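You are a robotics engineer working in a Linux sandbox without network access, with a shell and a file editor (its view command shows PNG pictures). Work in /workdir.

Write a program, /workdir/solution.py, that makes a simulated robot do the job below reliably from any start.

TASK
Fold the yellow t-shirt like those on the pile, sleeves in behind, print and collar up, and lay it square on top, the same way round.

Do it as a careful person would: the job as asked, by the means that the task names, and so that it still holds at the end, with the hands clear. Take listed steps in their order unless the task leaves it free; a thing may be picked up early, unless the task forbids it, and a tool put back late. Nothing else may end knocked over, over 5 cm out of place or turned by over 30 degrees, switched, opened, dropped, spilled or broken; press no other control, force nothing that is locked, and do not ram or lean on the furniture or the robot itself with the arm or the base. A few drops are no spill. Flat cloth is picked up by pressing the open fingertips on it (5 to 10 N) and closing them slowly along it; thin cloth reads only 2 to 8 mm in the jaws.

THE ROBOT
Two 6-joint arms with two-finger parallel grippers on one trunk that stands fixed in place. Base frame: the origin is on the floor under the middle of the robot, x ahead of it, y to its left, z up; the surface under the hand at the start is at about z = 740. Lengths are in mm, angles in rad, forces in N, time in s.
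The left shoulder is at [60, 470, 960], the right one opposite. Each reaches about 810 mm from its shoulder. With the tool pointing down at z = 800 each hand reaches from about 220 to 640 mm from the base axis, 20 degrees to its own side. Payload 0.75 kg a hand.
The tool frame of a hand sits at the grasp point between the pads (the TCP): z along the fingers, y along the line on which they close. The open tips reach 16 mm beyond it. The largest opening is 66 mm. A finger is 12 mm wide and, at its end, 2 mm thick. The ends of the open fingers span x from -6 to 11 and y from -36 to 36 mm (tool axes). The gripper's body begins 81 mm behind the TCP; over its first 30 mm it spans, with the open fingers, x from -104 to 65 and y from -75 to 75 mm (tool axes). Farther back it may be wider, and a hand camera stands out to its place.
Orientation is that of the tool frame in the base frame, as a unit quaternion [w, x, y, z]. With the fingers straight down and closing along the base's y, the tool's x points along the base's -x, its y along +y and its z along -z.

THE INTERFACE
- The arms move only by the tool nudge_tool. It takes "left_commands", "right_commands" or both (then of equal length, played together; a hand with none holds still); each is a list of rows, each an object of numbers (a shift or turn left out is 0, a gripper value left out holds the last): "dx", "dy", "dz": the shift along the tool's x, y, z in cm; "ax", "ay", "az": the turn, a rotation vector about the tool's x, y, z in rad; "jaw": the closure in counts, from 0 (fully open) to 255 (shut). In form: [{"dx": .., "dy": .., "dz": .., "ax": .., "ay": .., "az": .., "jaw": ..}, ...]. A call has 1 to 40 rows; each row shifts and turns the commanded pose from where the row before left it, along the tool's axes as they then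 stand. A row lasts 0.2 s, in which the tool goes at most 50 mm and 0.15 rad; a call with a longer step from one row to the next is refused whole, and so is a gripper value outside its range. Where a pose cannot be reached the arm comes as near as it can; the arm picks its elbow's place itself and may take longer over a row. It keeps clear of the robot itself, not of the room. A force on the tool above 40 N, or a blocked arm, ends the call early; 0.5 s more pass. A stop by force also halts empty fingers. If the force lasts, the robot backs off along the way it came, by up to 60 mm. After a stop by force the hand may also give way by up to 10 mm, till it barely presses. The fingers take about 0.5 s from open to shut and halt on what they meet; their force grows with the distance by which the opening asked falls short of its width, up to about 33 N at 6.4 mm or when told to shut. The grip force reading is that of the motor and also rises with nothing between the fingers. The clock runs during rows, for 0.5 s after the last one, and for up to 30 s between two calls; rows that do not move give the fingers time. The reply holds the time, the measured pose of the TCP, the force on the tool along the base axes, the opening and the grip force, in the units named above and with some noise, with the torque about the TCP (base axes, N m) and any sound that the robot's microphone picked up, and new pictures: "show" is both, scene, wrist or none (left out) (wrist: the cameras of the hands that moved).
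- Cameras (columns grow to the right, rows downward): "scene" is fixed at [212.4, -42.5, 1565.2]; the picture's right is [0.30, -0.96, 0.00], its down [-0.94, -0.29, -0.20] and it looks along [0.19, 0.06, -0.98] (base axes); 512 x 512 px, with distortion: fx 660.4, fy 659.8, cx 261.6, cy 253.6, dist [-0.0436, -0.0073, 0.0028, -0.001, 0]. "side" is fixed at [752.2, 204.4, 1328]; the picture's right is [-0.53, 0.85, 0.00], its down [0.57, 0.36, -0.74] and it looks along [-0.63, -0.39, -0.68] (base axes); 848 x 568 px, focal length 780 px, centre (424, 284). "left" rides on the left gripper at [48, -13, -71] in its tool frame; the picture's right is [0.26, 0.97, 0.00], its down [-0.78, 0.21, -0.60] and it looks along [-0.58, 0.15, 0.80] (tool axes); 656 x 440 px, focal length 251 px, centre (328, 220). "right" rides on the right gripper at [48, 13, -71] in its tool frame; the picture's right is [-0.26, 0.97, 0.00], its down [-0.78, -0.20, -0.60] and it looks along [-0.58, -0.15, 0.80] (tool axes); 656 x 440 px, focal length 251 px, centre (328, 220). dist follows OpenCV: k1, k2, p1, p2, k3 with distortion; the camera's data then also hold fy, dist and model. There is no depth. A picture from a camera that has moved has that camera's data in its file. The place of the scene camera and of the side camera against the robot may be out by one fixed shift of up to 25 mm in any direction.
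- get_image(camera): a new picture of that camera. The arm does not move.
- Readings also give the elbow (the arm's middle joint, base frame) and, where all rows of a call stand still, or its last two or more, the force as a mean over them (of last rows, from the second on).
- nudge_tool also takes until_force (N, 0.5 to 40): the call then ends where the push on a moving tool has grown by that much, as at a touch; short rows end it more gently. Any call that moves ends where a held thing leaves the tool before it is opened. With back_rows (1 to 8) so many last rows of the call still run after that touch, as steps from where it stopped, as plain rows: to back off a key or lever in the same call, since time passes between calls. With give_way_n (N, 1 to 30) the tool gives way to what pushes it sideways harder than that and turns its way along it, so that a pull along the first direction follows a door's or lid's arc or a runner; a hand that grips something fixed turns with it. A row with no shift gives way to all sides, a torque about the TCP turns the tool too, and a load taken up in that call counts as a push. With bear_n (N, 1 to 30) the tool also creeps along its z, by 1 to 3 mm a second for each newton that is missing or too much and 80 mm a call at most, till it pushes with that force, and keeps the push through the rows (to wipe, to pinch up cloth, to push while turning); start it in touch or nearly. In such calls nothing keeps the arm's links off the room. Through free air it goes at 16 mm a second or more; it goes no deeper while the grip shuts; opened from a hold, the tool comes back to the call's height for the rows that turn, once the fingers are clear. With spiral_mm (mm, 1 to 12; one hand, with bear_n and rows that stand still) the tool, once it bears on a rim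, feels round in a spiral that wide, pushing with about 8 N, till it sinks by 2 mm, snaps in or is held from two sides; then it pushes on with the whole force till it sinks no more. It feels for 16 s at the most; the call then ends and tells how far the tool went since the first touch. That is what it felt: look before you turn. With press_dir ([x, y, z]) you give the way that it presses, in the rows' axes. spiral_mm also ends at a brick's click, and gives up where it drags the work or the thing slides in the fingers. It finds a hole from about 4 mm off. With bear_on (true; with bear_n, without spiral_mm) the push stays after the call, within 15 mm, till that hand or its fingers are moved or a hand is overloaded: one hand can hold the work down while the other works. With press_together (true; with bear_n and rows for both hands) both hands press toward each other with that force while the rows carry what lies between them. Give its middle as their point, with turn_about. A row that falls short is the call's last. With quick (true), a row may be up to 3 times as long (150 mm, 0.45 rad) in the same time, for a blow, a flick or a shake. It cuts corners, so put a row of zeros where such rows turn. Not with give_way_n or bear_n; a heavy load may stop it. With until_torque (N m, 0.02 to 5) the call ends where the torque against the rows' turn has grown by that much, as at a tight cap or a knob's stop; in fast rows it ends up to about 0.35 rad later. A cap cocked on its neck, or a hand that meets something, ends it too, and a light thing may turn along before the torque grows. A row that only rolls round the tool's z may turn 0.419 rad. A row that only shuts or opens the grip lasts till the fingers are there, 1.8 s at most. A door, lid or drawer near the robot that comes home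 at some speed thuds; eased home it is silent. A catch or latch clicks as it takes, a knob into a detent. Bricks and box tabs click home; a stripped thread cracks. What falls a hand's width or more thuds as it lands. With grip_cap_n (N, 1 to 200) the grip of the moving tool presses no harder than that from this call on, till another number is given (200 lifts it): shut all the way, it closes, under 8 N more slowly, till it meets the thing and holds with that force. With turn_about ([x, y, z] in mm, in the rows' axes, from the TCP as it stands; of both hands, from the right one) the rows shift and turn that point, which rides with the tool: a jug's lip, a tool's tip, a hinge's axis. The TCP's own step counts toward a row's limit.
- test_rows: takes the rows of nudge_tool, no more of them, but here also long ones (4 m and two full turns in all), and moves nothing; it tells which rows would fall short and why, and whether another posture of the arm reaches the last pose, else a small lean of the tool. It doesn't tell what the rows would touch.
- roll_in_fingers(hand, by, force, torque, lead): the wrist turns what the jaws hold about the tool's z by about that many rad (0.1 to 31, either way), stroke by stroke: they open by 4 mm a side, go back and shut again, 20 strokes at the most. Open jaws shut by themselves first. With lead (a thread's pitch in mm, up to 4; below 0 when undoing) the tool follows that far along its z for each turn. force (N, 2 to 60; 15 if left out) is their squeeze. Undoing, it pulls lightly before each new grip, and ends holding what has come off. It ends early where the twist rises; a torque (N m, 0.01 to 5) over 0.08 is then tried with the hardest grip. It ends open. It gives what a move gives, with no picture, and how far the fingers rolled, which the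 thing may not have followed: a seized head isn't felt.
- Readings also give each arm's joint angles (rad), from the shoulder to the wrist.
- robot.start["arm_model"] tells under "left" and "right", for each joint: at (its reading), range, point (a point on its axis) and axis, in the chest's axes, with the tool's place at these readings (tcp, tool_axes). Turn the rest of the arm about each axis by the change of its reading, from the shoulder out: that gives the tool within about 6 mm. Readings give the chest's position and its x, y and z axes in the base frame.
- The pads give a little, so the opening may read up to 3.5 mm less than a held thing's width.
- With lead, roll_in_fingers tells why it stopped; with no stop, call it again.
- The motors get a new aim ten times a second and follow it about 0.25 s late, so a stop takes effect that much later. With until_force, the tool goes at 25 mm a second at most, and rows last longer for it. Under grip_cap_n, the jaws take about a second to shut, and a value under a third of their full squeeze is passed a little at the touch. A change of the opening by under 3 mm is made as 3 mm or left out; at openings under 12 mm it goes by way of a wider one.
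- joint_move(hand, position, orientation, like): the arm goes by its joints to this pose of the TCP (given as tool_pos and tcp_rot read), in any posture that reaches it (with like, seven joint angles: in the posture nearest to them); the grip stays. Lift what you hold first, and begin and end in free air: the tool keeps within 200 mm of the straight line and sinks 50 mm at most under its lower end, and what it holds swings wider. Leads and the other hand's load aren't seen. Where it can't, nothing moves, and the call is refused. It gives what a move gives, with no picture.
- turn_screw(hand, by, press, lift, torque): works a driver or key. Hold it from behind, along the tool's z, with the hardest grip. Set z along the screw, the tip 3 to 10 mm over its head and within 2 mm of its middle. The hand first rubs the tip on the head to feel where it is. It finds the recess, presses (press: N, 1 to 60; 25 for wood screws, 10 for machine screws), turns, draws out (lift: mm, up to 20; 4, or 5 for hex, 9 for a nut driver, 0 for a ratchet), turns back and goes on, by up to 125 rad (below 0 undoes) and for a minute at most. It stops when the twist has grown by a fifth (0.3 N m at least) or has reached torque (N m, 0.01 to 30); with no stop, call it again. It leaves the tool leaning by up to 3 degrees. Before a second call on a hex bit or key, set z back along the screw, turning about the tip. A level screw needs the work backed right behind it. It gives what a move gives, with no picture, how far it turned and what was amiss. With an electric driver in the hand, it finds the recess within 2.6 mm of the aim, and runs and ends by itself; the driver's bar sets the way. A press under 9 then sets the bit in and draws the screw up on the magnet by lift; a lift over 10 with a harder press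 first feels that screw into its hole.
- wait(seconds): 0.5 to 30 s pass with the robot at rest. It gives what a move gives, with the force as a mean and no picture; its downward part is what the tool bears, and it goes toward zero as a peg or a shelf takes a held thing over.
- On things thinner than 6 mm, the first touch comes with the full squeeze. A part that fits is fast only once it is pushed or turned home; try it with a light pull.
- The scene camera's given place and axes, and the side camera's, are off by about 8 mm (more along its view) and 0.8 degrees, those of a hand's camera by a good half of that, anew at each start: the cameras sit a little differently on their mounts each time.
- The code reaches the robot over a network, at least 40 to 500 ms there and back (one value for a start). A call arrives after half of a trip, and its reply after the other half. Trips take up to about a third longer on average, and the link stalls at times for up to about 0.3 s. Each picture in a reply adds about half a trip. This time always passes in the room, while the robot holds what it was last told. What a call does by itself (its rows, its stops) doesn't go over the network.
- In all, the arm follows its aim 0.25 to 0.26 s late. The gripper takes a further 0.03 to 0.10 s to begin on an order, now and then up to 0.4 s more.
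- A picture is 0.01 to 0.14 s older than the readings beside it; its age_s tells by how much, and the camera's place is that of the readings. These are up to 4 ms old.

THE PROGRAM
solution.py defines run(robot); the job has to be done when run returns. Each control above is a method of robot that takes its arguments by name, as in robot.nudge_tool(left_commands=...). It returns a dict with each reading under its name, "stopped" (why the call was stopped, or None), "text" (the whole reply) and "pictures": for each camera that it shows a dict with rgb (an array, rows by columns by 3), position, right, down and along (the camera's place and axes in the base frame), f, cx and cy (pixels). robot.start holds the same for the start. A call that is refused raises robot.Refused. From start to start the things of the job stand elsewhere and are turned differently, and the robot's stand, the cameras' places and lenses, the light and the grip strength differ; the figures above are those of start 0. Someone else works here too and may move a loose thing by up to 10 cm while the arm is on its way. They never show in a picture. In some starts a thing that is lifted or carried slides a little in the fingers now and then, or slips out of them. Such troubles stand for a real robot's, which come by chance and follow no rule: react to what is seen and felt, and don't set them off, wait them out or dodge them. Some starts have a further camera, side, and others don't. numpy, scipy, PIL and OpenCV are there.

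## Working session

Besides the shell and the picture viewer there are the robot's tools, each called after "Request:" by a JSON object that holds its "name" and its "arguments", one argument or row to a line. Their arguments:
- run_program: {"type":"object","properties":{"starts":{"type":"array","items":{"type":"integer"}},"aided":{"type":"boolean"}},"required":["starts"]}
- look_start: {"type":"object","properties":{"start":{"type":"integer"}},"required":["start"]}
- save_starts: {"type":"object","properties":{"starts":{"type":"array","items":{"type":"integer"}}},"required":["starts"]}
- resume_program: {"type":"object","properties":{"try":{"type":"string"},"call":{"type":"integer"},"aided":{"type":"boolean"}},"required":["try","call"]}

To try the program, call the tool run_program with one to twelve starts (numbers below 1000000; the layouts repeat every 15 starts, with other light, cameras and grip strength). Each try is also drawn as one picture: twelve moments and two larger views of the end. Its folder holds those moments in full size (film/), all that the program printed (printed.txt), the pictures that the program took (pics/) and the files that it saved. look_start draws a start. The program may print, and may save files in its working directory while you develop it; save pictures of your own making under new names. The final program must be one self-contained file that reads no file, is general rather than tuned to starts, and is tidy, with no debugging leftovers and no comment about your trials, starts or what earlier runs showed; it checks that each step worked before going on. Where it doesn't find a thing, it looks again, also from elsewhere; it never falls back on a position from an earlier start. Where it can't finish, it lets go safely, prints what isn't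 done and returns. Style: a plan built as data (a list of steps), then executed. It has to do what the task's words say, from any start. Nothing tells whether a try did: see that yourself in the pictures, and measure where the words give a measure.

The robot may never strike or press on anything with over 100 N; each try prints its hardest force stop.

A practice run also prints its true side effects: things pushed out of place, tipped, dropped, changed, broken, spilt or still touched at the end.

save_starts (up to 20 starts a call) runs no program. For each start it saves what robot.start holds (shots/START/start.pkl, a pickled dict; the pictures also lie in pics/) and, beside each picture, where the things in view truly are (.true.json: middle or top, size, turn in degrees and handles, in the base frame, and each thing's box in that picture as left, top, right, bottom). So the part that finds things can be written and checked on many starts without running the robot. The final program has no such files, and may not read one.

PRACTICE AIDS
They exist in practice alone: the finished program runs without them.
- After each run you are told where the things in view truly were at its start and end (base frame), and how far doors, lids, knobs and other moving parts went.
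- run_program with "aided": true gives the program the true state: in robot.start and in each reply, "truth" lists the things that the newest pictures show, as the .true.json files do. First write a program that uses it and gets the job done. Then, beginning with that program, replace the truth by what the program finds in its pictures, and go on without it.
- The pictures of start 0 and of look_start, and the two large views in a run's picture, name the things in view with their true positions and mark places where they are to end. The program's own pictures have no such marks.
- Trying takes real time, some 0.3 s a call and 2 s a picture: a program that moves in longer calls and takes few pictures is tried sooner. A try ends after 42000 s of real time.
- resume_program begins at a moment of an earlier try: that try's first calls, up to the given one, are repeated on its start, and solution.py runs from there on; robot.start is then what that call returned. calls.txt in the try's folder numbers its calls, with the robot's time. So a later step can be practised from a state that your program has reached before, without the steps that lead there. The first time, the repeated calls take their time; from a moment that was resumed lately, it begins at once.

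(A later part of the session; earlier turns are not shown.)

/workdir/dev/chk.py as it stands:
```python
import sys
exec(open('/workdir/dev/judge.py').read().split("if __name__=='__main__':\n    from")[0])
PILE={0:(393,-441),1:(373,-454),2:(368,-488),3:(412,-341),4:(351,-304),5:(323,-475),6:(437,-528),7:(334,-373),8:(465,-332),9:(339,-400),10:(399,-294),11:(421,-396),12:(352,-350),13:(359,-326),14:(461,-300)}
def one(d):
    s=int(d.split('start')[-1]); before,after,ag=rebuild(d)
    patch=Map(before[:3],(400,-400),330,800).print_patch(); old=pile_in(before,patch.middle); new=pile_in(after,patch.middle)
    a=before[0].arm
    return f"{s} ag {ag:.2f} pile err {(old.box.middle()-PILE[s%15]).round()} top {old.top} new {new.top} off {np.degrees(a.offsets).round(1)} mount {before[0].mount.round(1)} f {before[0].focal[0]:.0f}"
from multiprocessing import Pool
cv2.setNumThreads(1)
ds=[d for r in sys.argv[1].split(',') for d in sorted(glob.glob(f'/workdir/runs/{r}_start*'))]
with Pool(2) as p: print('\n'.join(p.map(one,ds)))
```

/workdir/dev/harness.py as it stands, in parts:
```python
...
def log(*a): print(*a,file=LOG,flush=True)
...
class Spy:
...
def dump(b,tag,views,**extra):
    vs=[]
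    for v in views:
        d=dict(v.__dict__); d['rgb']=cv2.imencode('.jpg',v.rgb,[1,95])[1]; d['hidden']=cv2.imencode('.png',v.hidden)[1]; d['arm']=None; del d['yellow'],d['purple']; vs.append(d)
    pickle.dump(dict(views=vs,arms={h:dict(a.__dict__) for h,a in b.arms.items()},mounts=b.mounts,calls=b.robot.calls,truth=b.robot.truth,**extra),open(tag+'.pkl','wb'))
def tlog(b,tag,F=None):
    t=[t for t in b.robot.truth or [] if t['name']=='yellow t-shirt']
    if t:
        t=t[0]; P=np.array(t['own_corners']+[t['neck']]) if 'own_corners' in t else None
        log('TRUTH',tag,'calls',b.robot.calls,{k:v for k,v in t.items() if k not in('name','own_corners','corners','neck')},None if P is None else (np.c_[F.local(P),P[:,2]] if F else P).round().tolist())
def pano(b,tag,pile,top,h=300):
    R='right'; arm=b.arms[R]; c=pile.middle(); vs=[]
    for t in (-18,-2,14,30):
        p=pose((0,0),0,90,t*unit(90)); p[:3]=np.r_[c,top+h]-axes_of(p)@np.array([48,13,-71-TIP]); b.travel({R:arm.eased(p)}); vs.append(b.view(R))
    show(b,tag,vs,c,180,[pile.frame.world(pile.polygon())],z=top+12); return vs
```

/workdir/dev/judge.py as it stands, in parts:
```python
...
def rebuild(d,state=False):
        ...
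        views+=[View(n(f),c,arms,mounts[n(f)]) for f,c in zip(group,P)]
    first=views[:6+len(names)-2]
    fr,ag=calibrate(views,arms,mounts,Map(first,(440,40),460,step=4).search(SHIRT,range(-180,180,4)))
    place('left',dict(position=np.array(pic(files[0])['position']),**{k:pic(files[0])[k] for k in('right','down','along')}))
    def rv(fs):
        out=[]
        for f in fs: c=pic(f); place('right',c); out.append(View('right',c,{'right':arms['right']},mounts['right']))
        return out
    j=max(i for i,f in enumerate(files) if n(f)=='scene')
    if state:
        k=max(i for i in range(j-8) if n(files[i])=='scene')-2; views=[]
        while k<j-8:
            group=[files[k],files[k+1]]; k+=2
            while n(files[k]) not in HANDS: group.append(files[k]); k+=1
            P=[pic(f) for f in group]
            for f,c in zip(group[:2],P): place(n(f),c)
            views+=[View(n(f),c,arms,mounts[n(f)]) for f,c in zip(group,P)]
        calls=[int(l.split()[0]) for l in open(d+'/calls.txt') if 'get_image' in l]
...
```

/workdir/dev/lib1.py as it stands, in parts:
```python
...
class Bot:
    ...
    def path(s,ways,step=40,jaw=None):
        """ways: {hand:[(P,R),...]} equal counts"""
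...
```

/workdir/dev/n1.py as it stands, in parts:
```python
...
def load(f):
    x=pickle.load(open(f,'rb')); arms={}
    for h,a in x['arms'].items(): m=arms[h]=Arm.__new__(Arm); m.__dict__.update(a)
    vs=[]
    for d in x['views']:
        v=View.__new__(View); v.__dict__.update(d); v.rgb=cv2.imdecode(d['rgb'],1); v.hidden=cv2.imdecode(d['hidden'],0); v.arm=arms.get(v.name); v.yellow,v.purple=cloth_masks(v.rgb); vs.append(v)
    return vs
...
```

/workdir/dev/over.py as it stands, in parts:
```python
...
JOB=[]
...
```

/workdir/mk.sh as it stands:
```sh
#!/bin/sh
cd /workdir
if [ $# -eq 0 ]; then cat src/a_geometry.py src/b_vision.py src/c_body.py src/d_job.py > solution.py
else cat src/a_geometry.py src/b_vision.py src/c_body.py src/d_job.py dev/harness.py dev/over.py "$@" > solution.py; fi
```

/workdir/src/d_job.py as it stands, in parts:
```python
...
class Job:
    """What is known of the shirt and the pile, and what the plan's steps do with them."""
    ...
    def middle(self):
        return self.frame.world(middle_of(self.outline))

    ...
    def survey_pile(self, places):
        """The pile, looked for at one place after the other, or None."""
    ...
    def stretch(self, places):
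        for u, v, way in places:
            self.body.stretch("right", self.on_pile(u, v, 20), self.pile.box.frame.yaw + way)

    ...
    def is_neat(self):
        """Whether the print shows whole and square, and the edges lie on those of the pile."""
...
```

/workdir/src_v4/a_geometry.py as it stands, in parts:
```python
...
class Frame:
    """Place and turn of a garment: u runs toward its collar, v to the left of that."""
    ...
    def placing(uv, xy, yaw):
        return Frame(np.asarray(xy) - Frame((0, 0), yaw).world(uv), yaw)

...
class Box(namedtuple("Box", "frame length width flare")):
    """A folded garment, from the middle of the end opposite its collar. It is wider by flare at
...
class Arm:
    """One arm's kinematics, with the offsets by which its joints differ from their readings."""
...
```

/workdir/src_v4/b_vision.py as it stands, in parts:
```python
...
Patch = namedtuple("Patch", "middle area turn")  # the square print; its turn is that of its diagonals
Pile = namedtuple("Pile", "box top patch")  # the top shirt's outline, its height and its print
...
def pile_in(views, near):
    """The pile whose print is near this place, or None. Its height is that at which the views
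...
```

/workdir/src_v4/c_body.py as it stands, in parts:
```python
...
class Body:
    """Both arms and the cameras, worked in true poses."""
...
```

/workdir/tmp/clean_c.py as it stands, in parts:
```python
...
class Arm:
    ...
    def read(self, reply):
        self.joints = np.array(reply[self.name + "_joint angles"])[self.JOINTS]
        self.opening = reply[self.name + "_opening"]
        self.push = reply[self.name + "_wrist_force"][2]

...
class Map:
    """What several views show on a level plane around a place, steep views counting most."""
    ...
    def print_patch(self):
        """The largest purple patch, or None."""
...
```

```bash
cd /workdir && cat > tmp/c2.py <<'E'
import sys
exec(open('/workdir/dev/judge.py').read().split("if __name__=='__main__':\n    from")[0])
np.set_printoptions(precision=1,suppress=True)
for s in (526,535):
    d=f'/workdir/runs/045_start{s}'; before,after,ag=rebuild(d); patch=Map(before[:3],(400,-400),330,800).print_patch()
    for name,vs,z in (('before',before,797),('after',after,826)):
        print(s,name)
        for v in vs:
            p=Map([v],patch.middle,150,z).print_patch(); print('  ',p and (p.middle,p.area),np.degrees(v.joints),v.position)
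E
OMP_NUM_THREADS=1 python3 tmp/c2.py
```

```text
526 before
   (array([ 344.5, -432.5]), np.float64(4588.0)) [ 31.6  -5.8  94.8  -5.4  94.9 121.1] [ 350.8 -264.2 1136.3]
   (array([ 344.3, -432.9]), np.float64(4624.0)) [ 40.    1.4  89.1 -18.3 104.8 127.3] [ 352.2 -241.6 1118.4]
   (array([ 351.8, -432.7]), np.float64(3800.0)) [   2.5   12.3   80.3    4.6   97.5 -147.5] [ 493.6 -476.4 1091.9]
   (array([ 345.5, -431.9]), np.float64(4868.0)) [ -6.2  -6.   99.2   3.2  87.  -67.4] [ 351.4 -534.7 1116.9]
   None [ 58.2  53.6  49.2 -10.8  73.7 150. ] [395.6  57.7 897.2]
   None [-101.  -694.1  951.5 -538.7  214.4 -108.5] [ 209.6  -24.6 1555.4]
   (array([ 355.6, -494.8]), np.float64(936.0)) [ 1662.2  1383.3 -1831.6 -4644.4   -58.4  3162.7] [ 402.4  315.9 1121.5]
526 after
   (array([ 333.6, -426.1]), np.float64(3868.0)) [ 1629.2  1445.4 -1893.3 -4680.8   -94.   3069.8] [ 216.8 -425.6 1136.8]
   (array([ 332.6, -426.4]), np.float64(3976.0)) [ 1633.4  1457.7 -1901.6 -4684.7   -80.9  3073.3] [ 194.7 -425.5 1122.3]
   (array([ 337.7, -431.5]), np.float64(3336.0)) [ 1642.6  1470.2 -1912.  -4694.6   -67.8  3084.3] [ 177.9 -424.8 1097.7]
   (array([ 337.7, -432.7]), np.float64(4376.0)) [ 1650.1  1416.7 -1864.8 -4685.6   -95.8  3179.6] [ 385.3 -254.3 1134.9]
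   (array([ 338.5, -436.7]), np.float64(4428.0)) [ 1657.8  1409.7 -1858.7 -4698.6  -105.7  3185.1] [ 386.3 -231.9 1116.5]
   (array([ 351.4, -408.1]), np.float64(1284.0)) [ 1623.6  1398.1 -1847.5 -4675.3  -100.5  2914.2] [ 527.3 -467.2 1090.8]
   (array([ 336., -419.]), np.float64(4028.0)) [ 1615.9  1417.3 -1870.2 -4677.1   -87.4  2995. ] [ 384.8 -525.2 1114.2]
535 before
   (array([ 356.1, -289.7]), np.float64(4576.0)) [ 48.7  14.9  67.9  -5.7  98.8 135.6] [ 362.6 -107.2 1139.8]
   (array([ 355.6, -289.4]), np.float64(4588.0)) [ 53.5  26.3  53.  -17.2 115.8 136.9] [ 364.9  -86.  1121.6]
   (array([ 362.5, -289.9]), np.float64(3816.0)) [  21.8   21.4   66.7    5.8   96.8 -129.5] [ 512.8 -322.9 1093.9]
   (array([ 355.7, -290.3]), np.float64(4664.0)) [ 19.3  -0.4  92.4   1.1  83.7 -43.8] [ 372.6 -384.2 1117.8]
   None [ 58.9  52.4  51.4 -11.6  69.5 150.2] [391.2  63.7 901.6]
   None [ -666.7   391.4  -623.6 -5313.1   949.7  3613.5] [ 315.4  179.6 1544.7]
   (array([ 368.6, -293.3]), np.float64(672.0)) [ -415.5  1864.9 -2972.2 -8200.2  1887.1  3914.3] [ 407.   309.2 1126.1]
535 after
   (array([ 401.9, -294.2]), np.float64(4940.0)) [ -318.3  1877.3 -2962.4 -8430.6  1975.4  3849.7] [ 224.8 -275.3 1135.8]
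   (array([ 393.6, -291. ]), np.float64(4980.0)) [ -308.   1876.7 -2970.6 -8372.3  1964.7  3915.4] [ 202.2 -273.9 1124.6]
   (array([ 397.9, -283.9]), np.float64(4848.0)) [ -295.1  1879.9 -2979.9 -8370.6  1947.8  3926. ] [ 184.6 -271.  1103.9]
   (array([ 380.5, -307.9]), np.float64(4080.0)) [ -314.9  1870.3 -2922.3 -8293.3  1952.8  4080.8] [ 390.5 -118.7 1138.2]
   (array([ 376.3, -301.9]), np.float64(3960.0)) [ -310.3  1866.4 -2907.  -8315.7  1951.2  4069. ] [ 394.8  -99.6 1120.1]
   (array([ 389.7, -312.9]), np.float64(1960.0)) [ -340.9  1873.7 -2916.4 -8269.7  1947.4  3835.9] [ 541.3 -336.4 1091.6]
   (array([ 374. , -319.9]), np.float64(4336.0)) [ -344.   1879.6 -2944.9 -8276.   1961.5  3917. ] [ 401.5 -397.2 1113.8]
```

```bash
cd /workdir && python3 - <<'E'
p='dev/judge.py'; s=open(p).read()
s=s.replace("j=max(i for i,f in enumerate(files) if n(f)=='scene')\n","j=max(i for i,f in enumerate(files) if n(f)=='scene' and i>8 and all(n(g)=='right' for g in files[i-8:i]))\n")
open(p,'w').write(s)
E
OMP_NUM_THREADS=1 timeout 500 python3 dev/judge.py 045 | grep -E "^(526|535)"; python3 - <<'E'
import glob,numpy as np
for d in sorted(glob.glob('/workdir/runs/042_start*')):
    T=open(d+'/log.txt').read().split('\n'); H=[eval(l[l.index('[[' ):]) for l in T if l.startswith('HANG')]
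    f=[l for l in T if l.startswith('TRUTH mid')][0]; P=eval(f[f.index('} [[')+2:])
    print(d[-3:],'neck v',[h[4][1] for h in H],'final',P[4][1],'| com v',H[0][5][1],H[10][5][1],H[-1][5][1],'| neck u',H[10][4][0],'twist',H[10][2][0]-H[10][3][0])
E
```

```text
526 pile 221x180 shirt u [ -2 217] v [-88 107] size 219x195 30:-83..105 110:-82..107 190:-73..100 print 0.90 off [ 9.3 16.7] turn 8
535 pile 222x179 shirt u [  7 230] v [-106   96] size 223x202 30:-97..95 110:-105..92 190:-106..87 print 0.97 off [ 15.2 -12. ] turn -4
465 neck v [0, -10, 6, 4, 5, 3, 0, -1, 1, 3, 0, -2, -2, -2, 3, 4, 5] final 1.0 | com v 0 0 2 | neck u 33 twist -10
466 neck v [2, -12, 1, 14, 7, 5, -11, -12, -12, -12, -13, -8, -11, -10, -4, -5, -3] final 0.0 | com v 3 -9 -6 | neck u -50 twist -16
467 neck v [-3, -12, 12, 8, 2, 0, 5, 9, 6, 9, 10, 13, 8, 5, 5, 11, 10] final 11.0 | com v -5 3 2 | neck u 45 twist 32
468 neck v [9, -4, 9, 17, 13, 12, -2, -6, -8, -6, -2, -16, -23, -10, -4, -4, -5] final -4.0 | com v 6 -10 -11 | neck u -19 twist 43
469 neck v [11, 0, 12, -1, 2, 2, -4, -2, 1, 0, 0, -5, 0, 2, -3, -3, -3] final -3.0 | com v 1 -3 -3 | neck u 53 twist 8
470 neck v [11, 0, 7, -3, 14, 12, 4, 9, 9, 19, 10, 9, 9, 12, 2, 12, 8] final 7.0 | com v 3 4 3 | neck u 40 twist 1
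471 neck v [2, -6, 2, -3, -6, -5, -9, -3, -5, -3, -5, -5, 2, -4, 2, -1, 0] final 5.0 | com v -3 3 2 | neck u 60 twist 18
473 neck v [8, -9, 6, 14, 15, 15, 5, 1, 4, 1, 2, 9, 4, 3, 3, 8, -6, -5, -1, -6, -6] final -6.0 | com v 1 -9 -7 | neck u 32 twist 32
474 neck v [6, -4, 8, -6, -11, -15, -29, -23, -22, -22, -21, -23, -20, -18, -11, -6, -6] final -7.0 | com v 5 -5 -3 | neck u -16 twist 25
475 neck v [3, -9, 8, 6, 9, 12, 11, 6, 8, 6, 4, 7, 5, 8, 11, 13, 14] final 14.0 | com v -4 0 3 | neck u 49 twist -5
476 neck v [3, -8, 0, -4, 1, -8, -20, -14, -14, -11, -11, -4, -2, -7, 0, -8, 0] final 3.0 | com v 1 -3 -4 | neck u -22 twist 28
479 neck v [6, -3, 9, 6, 0, 3, -4, -3, -2, -1, -4, 7, 10, 13, 6, -2, -1] final 3.0 | com v -3 1 -1 | neck u 63 twist 9
```

```bash
cd /workdir && sed -i "s/return f\"{s} ag.*/return f\"{s}:{new.top-old.top}\"/; s/print('\\\\n'.join/print(' '.join/" dev/chk.py && OMP_NUM_THREADS=1 timeout 570 python3 dev/chk.py 043,044,045; for d in runs/04[012]_start*; do echo -n "${d: -3}:$(grep -A30 'STEP mid' $d/log.txt >/dev/null; sed -n '/STEP mid/,/TRUTH mid/p' $d/log.txt | grep pile_in | tail -1 | awk '{print $NF}' | tr -d ')')/$(grep 'TRUTH mid' $d/log.txt | grep -o "top_z': [0-9]*" | cut -c9-) "; done
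```

```text
480:33 481:27 482:30 483:33 484:30 485:30 486:30 487:33 488:33 489:30 490:30 491:30 492:39 493:30 494:27 507:30 508:30 509:30 513:30 515:30 516:30 518:33 519:30 520:33 525:30 526:30 527:30 528:24 529:27 530:27 531:30 533:30 534:30 535:27 537:39 539:33
435:825/841 436:825/835 437:822/836 438:828/843 439:822/840 440:822/839 441:822/842 442:822/835 443:822/836 444:822/833 445:822/838 446:825/838 450:822/836 451:825/839 453:825/837 454:822/837 455:822/842 456:822/839 457:828/839 458:825/842 459:825/837 462:822/835 463:828/838 464:825/839 465:822/836 466:828/840 467:825/838 468:828/849 469:828/845 470:828/839 471:825/839 473:828/839 474:825/839 475:825/834 476:825/838 479:825/840 
```

```bash
cd /workdir && cat > dev/mku.py <<'E'
"""mku.py 'run_start ...' exp.py 'settings' -> solution.py that goes on after an unaided try's last picture"""
import sys,base64,zlib
names,exp=sys.argv[1:3]; sett=sys.argv[3] if len(sys.argv)>3 else '{}'
exec(open('/workdir/dev/judge.py').read().split("if __name__=='__main__':\n    from")[0])
ST=[]
for nm in names.split():
    d='/workdir/runs/'+nm
    if not os.path.exists(d+'/st.pkl'):
        before,after,ag=rebuild(d); views,pv,arms,mounts,c=rebuild(d,True)
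        old=pile_in(before,Map(before[:3],(400,-400),330,800).print_patch().middle); arms['right'].joints=after[-1].joints
        pickle.dump(dict(arms={h:dict(a.__dict__) for h,a in arms.items()},mounts=mounts,pile=[*old.box.middle(),old.box.frame.yaw,*old.box[1:],old.top,*old.patch.middle,*old.patch[1:]]),open(d+'/st.pkl','wb'))
    ST.append(pickle.load(open(d+'/st.pkl','rb'))); print(nm,'resume at',[int(l.split()[0]) for l in open(d+'/calls.txt') if 'get_image' in l][-1])
src=''.join(open('/workdir/'+f).read() for f in ['src/a_geometry.py','src/b_vision.py','src/c_body.py','src/d_job.py','dev/harness.py','dev/over.py',exp])
src+=f'''
import base64,zlib
STS=pickle.loads(zlib.decompress(base64.b64decode({base64.b64encode(zlib.compress(pickle.dumps(ST)))!r})))
def run(robot):
    V.update({sett}); log(V)
    ST=min(STS,key=lambda s:np.abs(s['arms']['right']['joints']-np.array(robot.start['right_joint angles'])[Arm.JOINTS]).sum())
    b=Body.__new__(Body); b.robot=Spy(robot); b.mounts=ST['mounts']; b.arms={{}}
    for h,a in ST['arms'].items(): m=b.arms[h]=Arm.__new__(Arm); m.__dict__.update(a); m.read(robot.start); m.command=m.joints
    box=lambda n:Box(Frame.placing((n[3]/2,0),n[:2],n[2]),*n[3:6])
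    j=Job.__new__(Job); JOB.append(j); j.body=b; j.map=None
    p=ST['pile']; j.pile=Pile(box(p),p[6],Patch(np.array(p[7:9]),p[9],p[10])); j.tag='neat'; j.pviews=[]
    go(j)
'''
open('/workdir/solution.py','w').write(src)
E
cat > dev/x5.py <<'E'
def go(j):
    box,top,old=j.pile; b=j.body
    pano(b,'a0',box,top); tlog(b,'a0',box.frame)
    for k,places in enumerate(V['seq'],1):
        j.stretch(places); pano(b,f'a{k}',box,top); tlog(b,f'a{k}',box.frame)
    j.laid=j.survey_pile([old.middle]); print('rise',j.laid.top-top,j.is_neat())
E
OMP_NUM_THREADS=1 python3 dev/mku.py '045_start537 044_start492 044_start509' dev/x5.py "dict(seq=[TO_SIDES,[(175,-30,90),(175,0,-90)]])"
```

```text
045_start537 resume at 330
044_start492 resume at 328
044_start509 resume at 327
```

Request:
{"name": "resume_program", "arguments": {
  "try": "045_start537",
  "call": 330,
  "aided": true
}}

```text
start 537: the program ran to its end; ended at 577 s after 62 calls; force stops 0; side effects: none; picture: runs/046_start537/film.png
truly, at the start (base frame, mm): yellow t-shirt middle [437.0, 91.0, 742.0], its own corners (two of the hem, then the upper outer ends) [[192.0, -55.0, 742.0], [222.0, 277.0, 742.0], [574.0, 331.0, 743.0], [525.0, -169.0, 742.0]], the middle of its top edge [639.0, 72.0, 742.0], 100% lying open; folded yellow t-shirt middle [352.0, -350.0, 792.0], turned -84.0 degrees; folded yellow t-shirt middle [365.0, -345.0, 771.0], turned -83.0 degrees; folded yellow t-shirt middle [358.0, -342.0, 750.0], turned -86.0 degrees
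truly, at the end (base frame, mm): yellow t-shirt middle [342.0, -358.0, 815.0], its own corners (two of the hem, then the upper outer ends) [[431.0, -340.0, 807.0], [403.0, -413.0, 804.0], [369.0, -311.0, 821.0], [367.0, -395.0, 816.0]], the middle of its top edge [458.0, -370.0, 812.0], 27% lying open; folded yellow t-shirt middle [352.0, -350.0, 792.0], turned -84.0 degrees; folded yellow t-shirt middle [365.0, -345.0, 771.0], turned -83.0 degrees; folded yellow t-shirt middle [358.0, -342.0, 750.0], turned -86.0 degrees
rise 39 True
```

Request:
{"name": "resume_program", "arguments": {
  "try": "044_start492",
  "call": 328,
  "aided": true
}}

```text
start 492: the program ran to its end; ended at 629 s after 62 calls; force stops 0; side effects: none; picture: runs/047_start492/film.png
truly, at the start (base frame, mm): yellow t-shirt middle [437.0, 91.0, 742.0], its own corners (two of the hem, then the upper outer ends) [[192.0, -55.0, 742.0], [222.0, 277.0, 742.0], [574.0, 331.0, 743.0], [525.0, -169.0, 742.0]], the middle of its top edge [639.0, 72.0, 742.0], 100% lying open; folded yellow t-shirt middle [352.0, -350.0, 792.0], turned -84.0 degrees; folded yellow t-shirt middle [365.0, -345.0, 771.0], turned -83.0 degrees; folded yellow t-shirt middle [358.0, -342.0, 750.0], turned -86.0 degrees
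truly, at the end (base frame, mm): yellow t-shirt middle [344.0, -362.0, 815.0], its own corners (two of the hem, then the upper outer ends) [[435.0, -302.0, 808.0], [416.0, -407.0, 818.0], [366.0, -332.0, 813.0], [372.0, -401.0, 824.0]], the middle of its top edge [452.0, -350.0, 804.0], 27% lying open; folded yellow t-shirt middle [352.0, -350.0, 792.0], turned -84.0 degrees; folded yellow t-shirt middle [365.0, -345.0, 771.0], turned -83.0 degrees; folded yellow t-shirt middle [358.0, -342.0, 750.0], turned -86.0 degrees
rise 36 True
```

```bash
cd /workdir && ./mk.sh && cmp solution.py tmp/clean_c.py && echo same && wc solution.py && ls runs | tail -8
```

```text
same
 1236  7581 62234 solution.py
045_start531
045_start533
045_start534
045_start535
045_start537
045_start539
046_start537
047_start492
```

```bash
cd /workdir && cat solution.py | sed -n 1,420p
```

```text
"""Fold the t-shirt that lies print down on the table and lay it on the pile.

Lengths are in mm and angles in degrees, in the robot's base frame. A hand's pose is the
array [x, y, z, yaw, tx, ty]: the point between the fingertips, the turn about the vertical
(the jaws close across it), and the way and angle by which the fingers point off the vertical.
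"""
from collections import Counter, namedtuple

import cv2
import numpy as np
from scipy.optimize import least_squares
from scipy.spatial.transform import Rotation

HANDS = ("left", "right")
SIDE = {"left": 1, "right": -1}
UP = np.array([0.0, 0.0, 1.0])

TABLE = 740.0
CLOTH = TABLE + 2.5                 # top of the flat shirt
BEAM_FACE, BEAM_TOP = 175.0, 833.0  # the beam that carries the arms
TIP = 16.0                          # the fingertips beyond the TCP
WRIST = 216.0                       # the wrist's centre behind the fingertips
REACH = 575.0                       # the wrist's centre from the shoulder, at the most
NEAREST = 174.0                     # an upright hand from its shoulder's axis, at the least
OPEN = 66.0
HULL = np.array([(x, y, z) for x in (-104, 65) for y in (-75, 75) for z in (-97, -130)]
                + [(x, y, -55) for x in (-20, 20) for y in (-70, 70)], float)


class Trouble(Exception):
    """A step cannot be brought to its end."""


# ---------------------------------------------------------------- geometry

def unit(angle):
    return np.array([np.cos(np.radians(angle)), np.sin(np.radians(angle))])


def heading(vector):
    return np.degrees(np.arctan2(vector[1], vector[0]))


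def wrap(angle, period=360):
    return (angle + period / 2) % period - period / 2


def turn(vector):
    """Rotation matrix of a rotation vector in degrees."""
    return Rotation.from_rotvec(np.radians(vector)).as_matrix()


def pose(xy, z, yaw, tilt=(0, 0)):
    return np.array([xy[0], xy[1], z, yaw, tilt[0], tilt[1]], float)


def shifted(hand_pose, xy=(0, 0), z=0, tilt=(0, 0)):
    return hand_pose + pose(xy, z, 0, tilt)


def axes_of(hand_pose):
    _, _, _, yaw, tx, ty = hand_pose
    return turn([ty, -tx, 0]) @ turn([0, 0, yaw]) @ np.diag([-1.0, 1.0, -1.0])


def mirrored(half):
    """A whole outline from its left half, which ends on the middle line."""
    return np.array(half + [(u, -v) for u, v in half[-2::-1]], float)


def middle_of(polygon):
    return np.array([polygon[:, 0].max() / 2, 0])


def signed_distance(points, polygon):
    edges = np.roll(polygon, -1, 0) - polygon
    offsets = points[:, None] - polygon
    along = np.clip((offsets * edges).sum(-1) / (edges ** 2).sum(-1), 0, 1)
    gaps = ((offsets - along[..., None] * edges) ** 2).sum(-1)
    k, i = gaps.argmin(1), np.arange(len(points))
    side = edges[k, 0] * offsets[i, k, 1] - edges[k, 1] * offsets[i, k, 0]
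    return np.sqrt(gaps[i, k]) * np.where(side < 0, -1, 1)


def softened(errors, scale):
    """Residuals that stop growing beyond scale, so that stray points count little."""
    return errors / np.sqrt(scale ** 2 + errors ** 2)


def fitted_line(x, y):
    """Slope and offset of the line through the points, the farthest fifth left out."""
    line = np.polyfit(x, y, 1)
    for _ in range(3):
        gaps = np.abs(np.polyval(line, x) - y)
        kept = gaps <= np.percentile(gaps, 80)
        line = np.polyfit(x[kept], y[kept], 1)
    return line


class Frame:
    """Place and turn of a garment: u runs toward its collar, v to the left of that."""

    def __init__(self, origin, yaw):
        self.origin, self.yaw = np.array(origin[:2], float), float(yaw)
        self.axes = np.array([unit(yaw), unit(yaw + 90)])

    @staticmethod
    def placing(uv, xy, yaw):
        return Frame(np.asarray(xy) - Frame((0, 0), yaw).world(uv), yaw)

    def world(self, uv):
        return self.origin + np.asarray(uv, float) @ self.axes

    def local(self, xy):
        return (np.asarray(xy)[..., :2] - self.origin) @ self.axes.T

    def moved(self, pivot, change):
        return Frame.placing(pivot, self.world(pivot) + change[:2], self.yaw + change[2])


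class Box(namedtuple("Box", "frame length width flare")):
    """A folded garment, from the middle of the end opposite its collar. It is wider by flare at
    the collar than at that end."""

    def polygon(self):
        near, far = (self.width - self.flare) / 2, (self.width + self.flare) / 2
        return mirrored([(0, near), (self.length - 22, far), (self.length, 53), (self.length - 14, 0)])

    def middle(self):
        return self.frame.world((self.length / 2, 0))


# The flat t-shirt, from the middle of its hem.
HEM_CORNER, ARMPIT, CUFF_LOW, CUFF_HIGH = np.array([(0, 166.5), (264.5, 167), (249, 204), (342.5, 263.5)])
SHIRT = mirrored([HEM_CORNER, ARMPIT, CUFF_LOW, CUFF_HIGH, (378.5, 207.5), (406, 157.5),
                  (443.5, 67.5), (455.5, 53.5), (443, 28), (440, 0)])
MIDDLE = middle_of(SHIRT)
STRIP = Box(None, 448, 185, 0)   # about its size with the sides folded in
PACKET = Box(None, 222, 184, 0)  # and when it is all folded


# ---------------------------------------------------------------- arms

class Arm:
    """One arm's kinematics, with the offsets by which its joints differ from their readings."""

    JOINTS = [0, 1, 3, 4, 5, 6]

    def __init__(self, name, start):
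        model, chest = start["arm_model"][name], np.array(start["chest position"])
        self.name = name
        self.points = np.array(model["point"])[self.JOINTS] + chest
        self.axes = np.array(model["axis"])[self.JOINTS]
        self.axes /= np.linalg.norm(self.axes, axis=1)[:, None]
        self.zero = np.array(model["at"])[self.JOINTS]
        self.tcp = np.array(model["tcp"]) + chest
        self.tool = Rotation.from_matrix(np.array(model["tool_axes"]).T).as_matrix()
        self.shoulder = self.points[1]
        self.offsets = np.zeros(6)
        self.read(start)
        self.command = self.joints

    def read(self, reply):
        self.joints = np.array(reply[self.name + "_joint angles"])[self.JOINTS]
        self.opening = reply[self.name + "_opening"]
        self.push = reply[self.name + "_wrist_force"][2]

    def forward(self, joints):
        """The TCP, the tool's axes, and a point on each joint's axis with that axis."""
        rotation, shift, points, axes = np.eye(3), np.zeros(3), [], []
        steps = Rotation.from_rotvec(self.axes * (joints - self.zero)[:, None]).as_matrix()
        for point, axis, step in zip(self.points, self.axes, steps):
            points.append(rotation @ point + shift)
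            axes.append(rotation @ axis)
            rotation = rotation @ step
            shift = points[-1] - rotation @ point
        return rotation @ self.tcp + shift, rotation @ self.tool, np.array(points), np.array(axes)

    def joints_for(self, hand_pose, near):
        """The joint readings, close to near, at which the hand truly has this pose."""
        wanted = axes_of(hand_pose)
        target, joints = hand_pose[:3] - TIP * wanted[:, 2], near + self.offsets
        for _ in range(20):
            tcp, tool, points, axes = self.forward(joints)
            error = np.r_[target - tcp, 300 * Rotation.from_matrix(wanted @ tool.T).as_rotvec()]
            if np.abs(error).max() < 0.02:
                break
            jacobian = np.c_[np.cross(axes, tcp - points), 300 * axes].T
            joints = joints + np.linalg.solve(jacobian.T @ jacobian + 100 * np.eye(6), jacobian.T @ error)
        return joints - self.offsets

    def pose_at(self, joints):
        tcp, tool = self.forward(joints + self.offsets)[:2]
        tip, fingers = tcp + TIP * tool[:, 2], tool[:, 2]
        tilt = np.degrees(np.arccos(np.clip(-fingers[2], -1, 1))) * unit(heading(fingers))
        yaw = heading(turn([-tilt[1], tilt[0], 0]) @ -tool[:, 0])
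        return pose(tip, tip[2], self.yaw_near(tip, yaw, 360), tilt)

    def actual(self):
        return self.pose_at(self.joints)

    def aim(self):
        return self.pose_at(self.command)

    def sink_aim(self, z):
        """Note that the aim has crept along the fingers to this height."""
        aim = self.aim()
        fingers = axes_of(aim)[:, 2]
        aim[:3] += fingers * (z - aim[2]) / fingers[2]
        self.command = self.joints_for(aim, self.command)

    def outward(self, xy):
        return heading(xy[:2] - self.shoulder[:2])

    def yaw_near(self, xy, yaw, period=180):
        """The equivalent yaw that rolls the wrist least."""
        return self.outward(xy) + wrap(yaw - self.outward(xy), period)

    def shortfall(self, hand_pose):
        """By how much the pose is out of reach or too near the beam."""
        tool = axes_of(hand_pose)
        hull = hand_pose[:3] + HULL @ tool.T
        beam = np.minimum(BEAM_FACE + 18 - hull[:, 0], BEAM_TOP + 18 - hull[:, 2]).max()
        return max(np.linalg.norm(hand_pose[:3] - WRIST * tool[:, 2] - self.shoulder) - REACH, beam, 0)

    def eased(self, hand_pose, ways=None):
        """The pose, tilted as little as need be along one of the ways to be within reach and clear."""
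        if not self.shortfall(hand_pose):
            return hand_pose
        options = [(angle, shifted(hand_pose, tilt=angle * unit(way)))
                   for angle in range(0, 47, 2) for way in ways or (self.outward(hand_pose), 180)]
        return min(options, key=lambda option: 0.6 * option[0] + self.shortfall(option[1]))[1]

    def eased_path(self, path, ways=None):
        """The same for a path, with the added tilt spread over its rows."""
        added = [self.eased(hand_pose, ways) - hand_pose for hand_pose in path]
        around = [slice(max(k - 2, 0), k + 3) for k in range(len(path))]
        widened = [max(added[rows], key=np.linalg.norm) for rows in around]
        return [hand_pose + np.mean(widened[rows], 0) for hand_pose, rows in zip(path, around)]

    def balls(self):
        """Spheres (centre, radius) that cover the arm as it stands."""
        tcp, tool, points, _ = self.forward(self.joints + self.offsets)
        chain = [points[1], points[2], points[4], tcp - 110 * tool[:, 2]]
        links = [(a + (b - a) * t, 65) for a, b in zip(chain, chain[1:]) for t in np.linspace(0, 1, 6)]
        return links + [(tcp + tool @ (-20, 0, -105), 120), (tcp + tool @ (0, 0, -30), 65)]


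# ---------------------------------------------------------------- seeing

# What the open fingers hide from the left hand's camera, in focal lengths from its centre.
FINGERS = [np.array([(-1.4, -0.40), (-0.22, -0.40), (-0.21, -0.12), (-0.72, 0.9), (-1.4, 0.9)]),
           np.array([(0.23, -0.08), (0.29, -0.21), (0.45, -0.21), (1.4, 0.22), (1.4, 0.9), (0.40, 0.9)])]

Patch = namedtuple("Patch", "middle area turn")  # the square print; its turn is that of its diagonals
Pile = namedtuple("Pile", "box top patch")  # the top shirt's outline, its height and its print


def cloth_masks(rgb):
    """Where a picture shows yellow cloth, and where it shows the purple print."""
    red, green, blue = cv2.split(cv2.GaussianBlur(rgb.astype(np.float32), (0, 0), 0.8))
    strength = np.minimum(red, 1.25 * green) - blue
    hue = (strength > np.maximum(0.3 * red, 30)) & (green > 0.58 * red) & (green < 1.2 * red)
    window = np.ones((7, 7), np.uint8)
    inside = cv2.erode(hue.astype(np.uint8), window) > 0
    yellow = inside | (hue & (strength > 0.5 * cv2.dilate(strength, window)))
    purple = (blue - green > np.maximum(0.3 * blue, 30)) & (red > green)
    return yellow.astype(np.uint8), purple.astype(np.uint8)


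def borders(mask, unknown):
    """Points (column, row) on the outer borders of a mask, away from where it is unknown."""
    barred = cv2.dilate(unknown.astype(np.uint8), np.ones((7, 7), np.uint8),
                        borderType=cv2.BORDER_CONSTANT, borderValue=1)
    found = [np.zeros((0, 2))]
    for contour in cv2.findContours(mask.astype(np.uint8), cv2.RETR_EXTERNAL, cv2.CHAIN_APPROX_NONE)[0]:
        ring = contour[:, 0]
        if len(ring) > 60:
            along = np.roll(ring, -3, 0) - np.roll(ring, 3, 0)
            out = np.c_[-along[:, 1], along[:, 0]] / (np.linalg.norm(along, axis=1)[:, None] + 1e-9)
            smooth = sum(np.roll(ring, k, 0) for k in range(-2, 3)) / 5 + 0.5 * out
            found.append(smooth[barred[ring[:, 1], ring[:, 0]] == 0])
    return np.vstack(found)


class View:
    """A picture, with its camera's place put right by the arm's offsets and the mount's."""

    def __init__(self, name, picture, arms, mount):
        self.name, self.mount, self.rgb = name, mount, picture["rgb"]
        self.arm = arms.get(name)
        self.joints = self.arm.joints if self.arm else None
        self.position = np.array(picture["position"], float)
        self.axes = np.array([picture["right"], picture["down"], picture["along"]], float).T
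        self.focal = np.array([picture["f"], picture.get("fy", picture["f"])], float)
        self.centre = np.array([picture["cx"], picture["cy"]], float)
        self.lens = np.array(picture.get("dist", np.zeros(5)), float)
        self.yellow, self.purple = cloth_masks(self.rgb)
        self.hidden = np.zeros(self.yellow.shape, np.uint8)
        if self.arm:
            for finger in FINGERS:
                corners = finger * (SIDE[name], 1) * self.focal + self.centre
                cv2.fillPoly(self.hidden, [corners.astype(np.int32)], 1)
        for other in arms.values():
            if other is not self.arm:
                self.hide(other.balls())

    def hide(self, balls):
        position, axes = self.placed()
        for centre, radius in balls:
            x, y, depth = (centre - position) @ axes
            if depth > radius and np.hypot(x, y) < 2 * depth:
                column, row = (np.array([x, y]) / depth * self.focal + self.centre).astype(int)
                size = self.focal[0] * radius * np.linalg.norm([x, y, depth]) / depth ** 2
                cv2.circle(self.hidden, (int(column), int(row)), int(size), 1, -1)

    def placed(self):
        position, axes = self.position, self.axes
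        if self.arm:
            read_tcp, read_tool = self.arm.forward(self.joints)[:2]
            tcp, tool = self.arm.forward(self.joints + self.arm.offsets)[:2]
            position, axes = tcp + tool @ read_tool.T @ (position - read_tcp), tool @ read_tool.T @ axes
        return position + axes @ self.mount[:3], axes @ turn(self.mount[3:])

    def pixels(self, points):
        position, axes = self.placed()
        local = (points - position) @ axes
        x, y = np.moveaxis(local[..., :2] / np.maximum(local[..., 2:], 1), -1, 0)
        k1, k2, p1, p2, k3 = self.lens
        square = np.minimum(x * x + y * y, 1)
        gain = 1 + square * (k1 + square * (k2 + square * k3))
        bent = np.stack([x * gain + 2 * p1 * x * y + p2 * (square + 2 * x * x),
                         y * gain + 2 * p2 * x * y + p1 * (square + 2 * y * y)], -1)
        return np.where(local[..., 2:] > 1, np.clip(bent * self.focal + self.centre, -9, 9999), -9)

    def rays(self, pixels):
        flat = ((pixels - self.centre) / self.focal).reshape(-1, 1, 2)
        return np.c_[cv2.undistortPoints(flat, np.eye(3), self.lens)[:, 0], np.ones(len(pixels))]

    def ground(self, rays, z):
        position, axes = self.placed()
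        ways = rays @ axes.T
        return position[:2] + ways[:, :2] * ((z - position[2]) / np.minimum(ways[:, 2], -0.05))[:, None]

    def behind_beam(self, xy, z):
        """Whether the sight of these points passes through the beam or ends on its face."""
        position, x = self.placed()[0], xy[..., 0]
        share = min((BEAM_TOP - z) / max(position[2] - z, 1), 1)
        return np.minimum(x, x + (position[0] - x) * share) < BEAM_FACE + 8


class Map:
    """What several views show on a level plane around a place, steep views counting most."""

    def __init__(self, views, centre, radius, z=CLOTH, step=2.0, share=0.5, flattest=0.35):
        self.centre, self.radius, self.step = np.asarray(centre[:2]), radius, step
        self.corner = self.centre - radius
        ticks = np.arange(0, 2 * radius, step)
        self.xy = self.corner + np.stack(np.meshgrid(ticks, ticks), -1)
        points = np.dstack([self.xy, np.full(self.xy.shape[:2], z)])
        sums = np.zeros(self.xy.shape[:2] + (3,))
        for view in views:
            layers = np.dstack([view.yellow | view.purple, view.purple, 1 - view.hidden]).astype(np.float32)
            seen = cv2.remap(layers, view.pixels(points).astype(np.float32), None, cv2.INTER_LINEAR)
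            sight = view.placed()[0] - points
            steep = sight[..., 2] / np.linalg.norm(sight, axis=-1)
            usable = (seen[..., 2] > 0.99) & (steep > flattest) & ~view.behind_beam(self.xy, z)
            sums += seen * (usable * steep ** 8)[..., None]
        self.known = sums[..., 2] > 0
        self.cloth = sums[..., 0] > share * sums[..., 2]
        self.purple = sums[..., 1] / np.maximum(sums[..., 2], 1e-9)

    def edge(self):
        return self.corner + self.step * borders(self.cloth, ~self.known)

    def filled(self, corners):
        """The share of a polygon that is cloth, as far as it is seen."""
        inside = np.zeros(self.known.shape, np.uint8)
        cv2.fillPoly(inside, [np.round((corners - self.corner) / self.step).astype(np.int32)], 1)
        return (inside & self.cloth).sum() / max((inside & self.known).sum(), 1)

    def differs(self, views):
        """Whether newer views show cloth where the table was bare, or the other way round."""
        newer = Map(views, self.centre, self.radius, step=self.step, flattest=0.7)
        changed = (newer.cloth != self.cloth) & newer.known & self.known
        return cv2.erode(changed.astype(np.uint8), np.ones((int(30 / self.step),) * 2), borderValue=0).any()

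    def search(self, polygon, yaws):
        """The frame in which the polygon, with bare table round it, matches best."""
        pivot = middle_of(polygon)
        votes = np.where(self.cloth, 1.0, -0.6).astype(np.float32) * self.known
        half = int(np.linalg.norm(polygon - pivot, axis=1).max() / self.step) + 10
        best = (-np.inf, None)
        for yaw in yaws:
            shape = np.zeros((2 * half + 1,) * 2, np.float32)
            corners = Frame.placing(pivot, (0, 0), yaw).world(polygon) / self.step + half
            cv2.fillPoly(shape, [np.round(corners).astype(np.int32)], 1)
            kernel = 2 * shape - cv2.dilate(shape, np.ones((2 * int(16 / self.step) + 1,) * 2))
            _, score, _, (column, row) = cv2.minMaxLoc(cv2.filter2D(votes, -1, kernel, borderType=cv2.BORDER_CONSTANT))
            if score > best[0]:
                best = (score, Frame.placing(pivot, self.xy[row, column], yaw))
        return best[1]

    def fit(self, polygon, frame, pivot, where=None):
        """The frame near this one that lays the polygon on the cloth's edge, and how much of the
        edge then lies on it. where(uv) picks the part of the edge that counts."""
        points, change = self.edge(), np.zeros(3)
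        for scale in (12, 5, 2):
            local = frame.moved(pivot, change).local(points)
            used = points[(np.abs(signed_distance(local, polygon)) < 40) & (where(local) if where else True)]
            if len(used) * self.step < 50:
                return frame, 0.0

            def gaps(x):
                return signed_distance(frame.moved(pivot, x).local(used), polygon)

            change = least_squares(lambda x: np.r_[softened(gaps(x), scale), x / (30, 30, 8)], change).x
        return frame.moved(pivot, change), np.mean(np.abs(gaps(change)) < 10)

    def box(self, size, frame):
```

```bash
cd /workdir && cat dev/sheet.py; ls runs/046_start537 runs/047_start492; python3 dev/sheet.py 046 a0,a1,a2 1 300; cp tmp/m.png tmp/m46.png; python3 dev/sheet.py 047 a0,a1,a2 1 300; cp tmp/m.png tmp/m47.png
```

```text
"""sheet.py run 'tag:crop,...' starts -> rows=tags, cols=starts"""
import sys,glob,cv2,numpy as np
def get(run,s,tag,w,crop=None):
    f=sorted(glob.glob(f'/workdir/runs/{run}_start{s}/s*_{tag}.jpg'))
    im=cv2.imread(f[-1]) if f else None
    if im is None: return None
    if crop: H,W=im.shape[:2]; im=im[int(crop[1]*H):int(crop[3]*H),int(crop[0]*W):int(crop[2]*W)]
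    im=cv2.resize(im,(w,int(w*im.shape[0]/im.shape[1])),interpolation=cv2.INTER_AREA); cv2.putText(im,f'{s}:{tag}',(3,13),0,.45,(255,255,255),1); return im
CROP={'foldA':(.1,.05,.9,.75),'foldB':(.03,.25,.97,.75),'back':(.25,.03,.75,.97),'half':(.24,.22,.76,.78),'turned':(.1,.05,.9,.95),'end':(.08,.08,.92,.92),'end2':(.08,.08,.92,.92),'neat':(.08,.08,.92,.92),'mid':(.08,.08,.92,.92),'brushed':(.08,.08,.92,.92)}
run,tags,n,w=sys.argv[1],sys.argv[2].split(','),int(sys.argv[3]),int(sys.argv[4]); starts=sys.argv[5:] or sorted((d.split('start')[-1] for d in glob.glob(f'/workdir/runs/{run}_start*')),key=int)
rows=[]
for tag in tags:
    crop=CROP.get(tag)
    if ':' in tag: tag,*crop=tag.split(':'); crop=list(map(float,crop))
    ims=[get(run,s,tag,w,crop) for s in starts]; ok=[i for i in ims if i is not None]; h=max(i.shape[0] for i in ok)
    ims=[np.zeros((h,w,3),np.uint8) if i is None else np.pad(i,((0,h-i.shape[0]),(0,0),(0,0))) for i in ims]
    while len(ims)%n: ims.append(ims[0]*0)
    rows+=[np.hstack(ims[k:k+n]) for k in range(0,len(ims),n)]
cv2.imwrite('/workdir/tmp/m.png',np.vstack(rows))
runs/046_start537:
calls.txt
film
film.png
log.txt
pics
printed.txt
s01_a0.jpg
s02_a1.jpg
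s03_a2.jpg
solution.py

runs/047_start492:
calls.txt
film
film.png
log.txt
pics
printed.txt
s01_a0.jpg
s02_a1.jpg
s03_a2.jpg
solution.py
```

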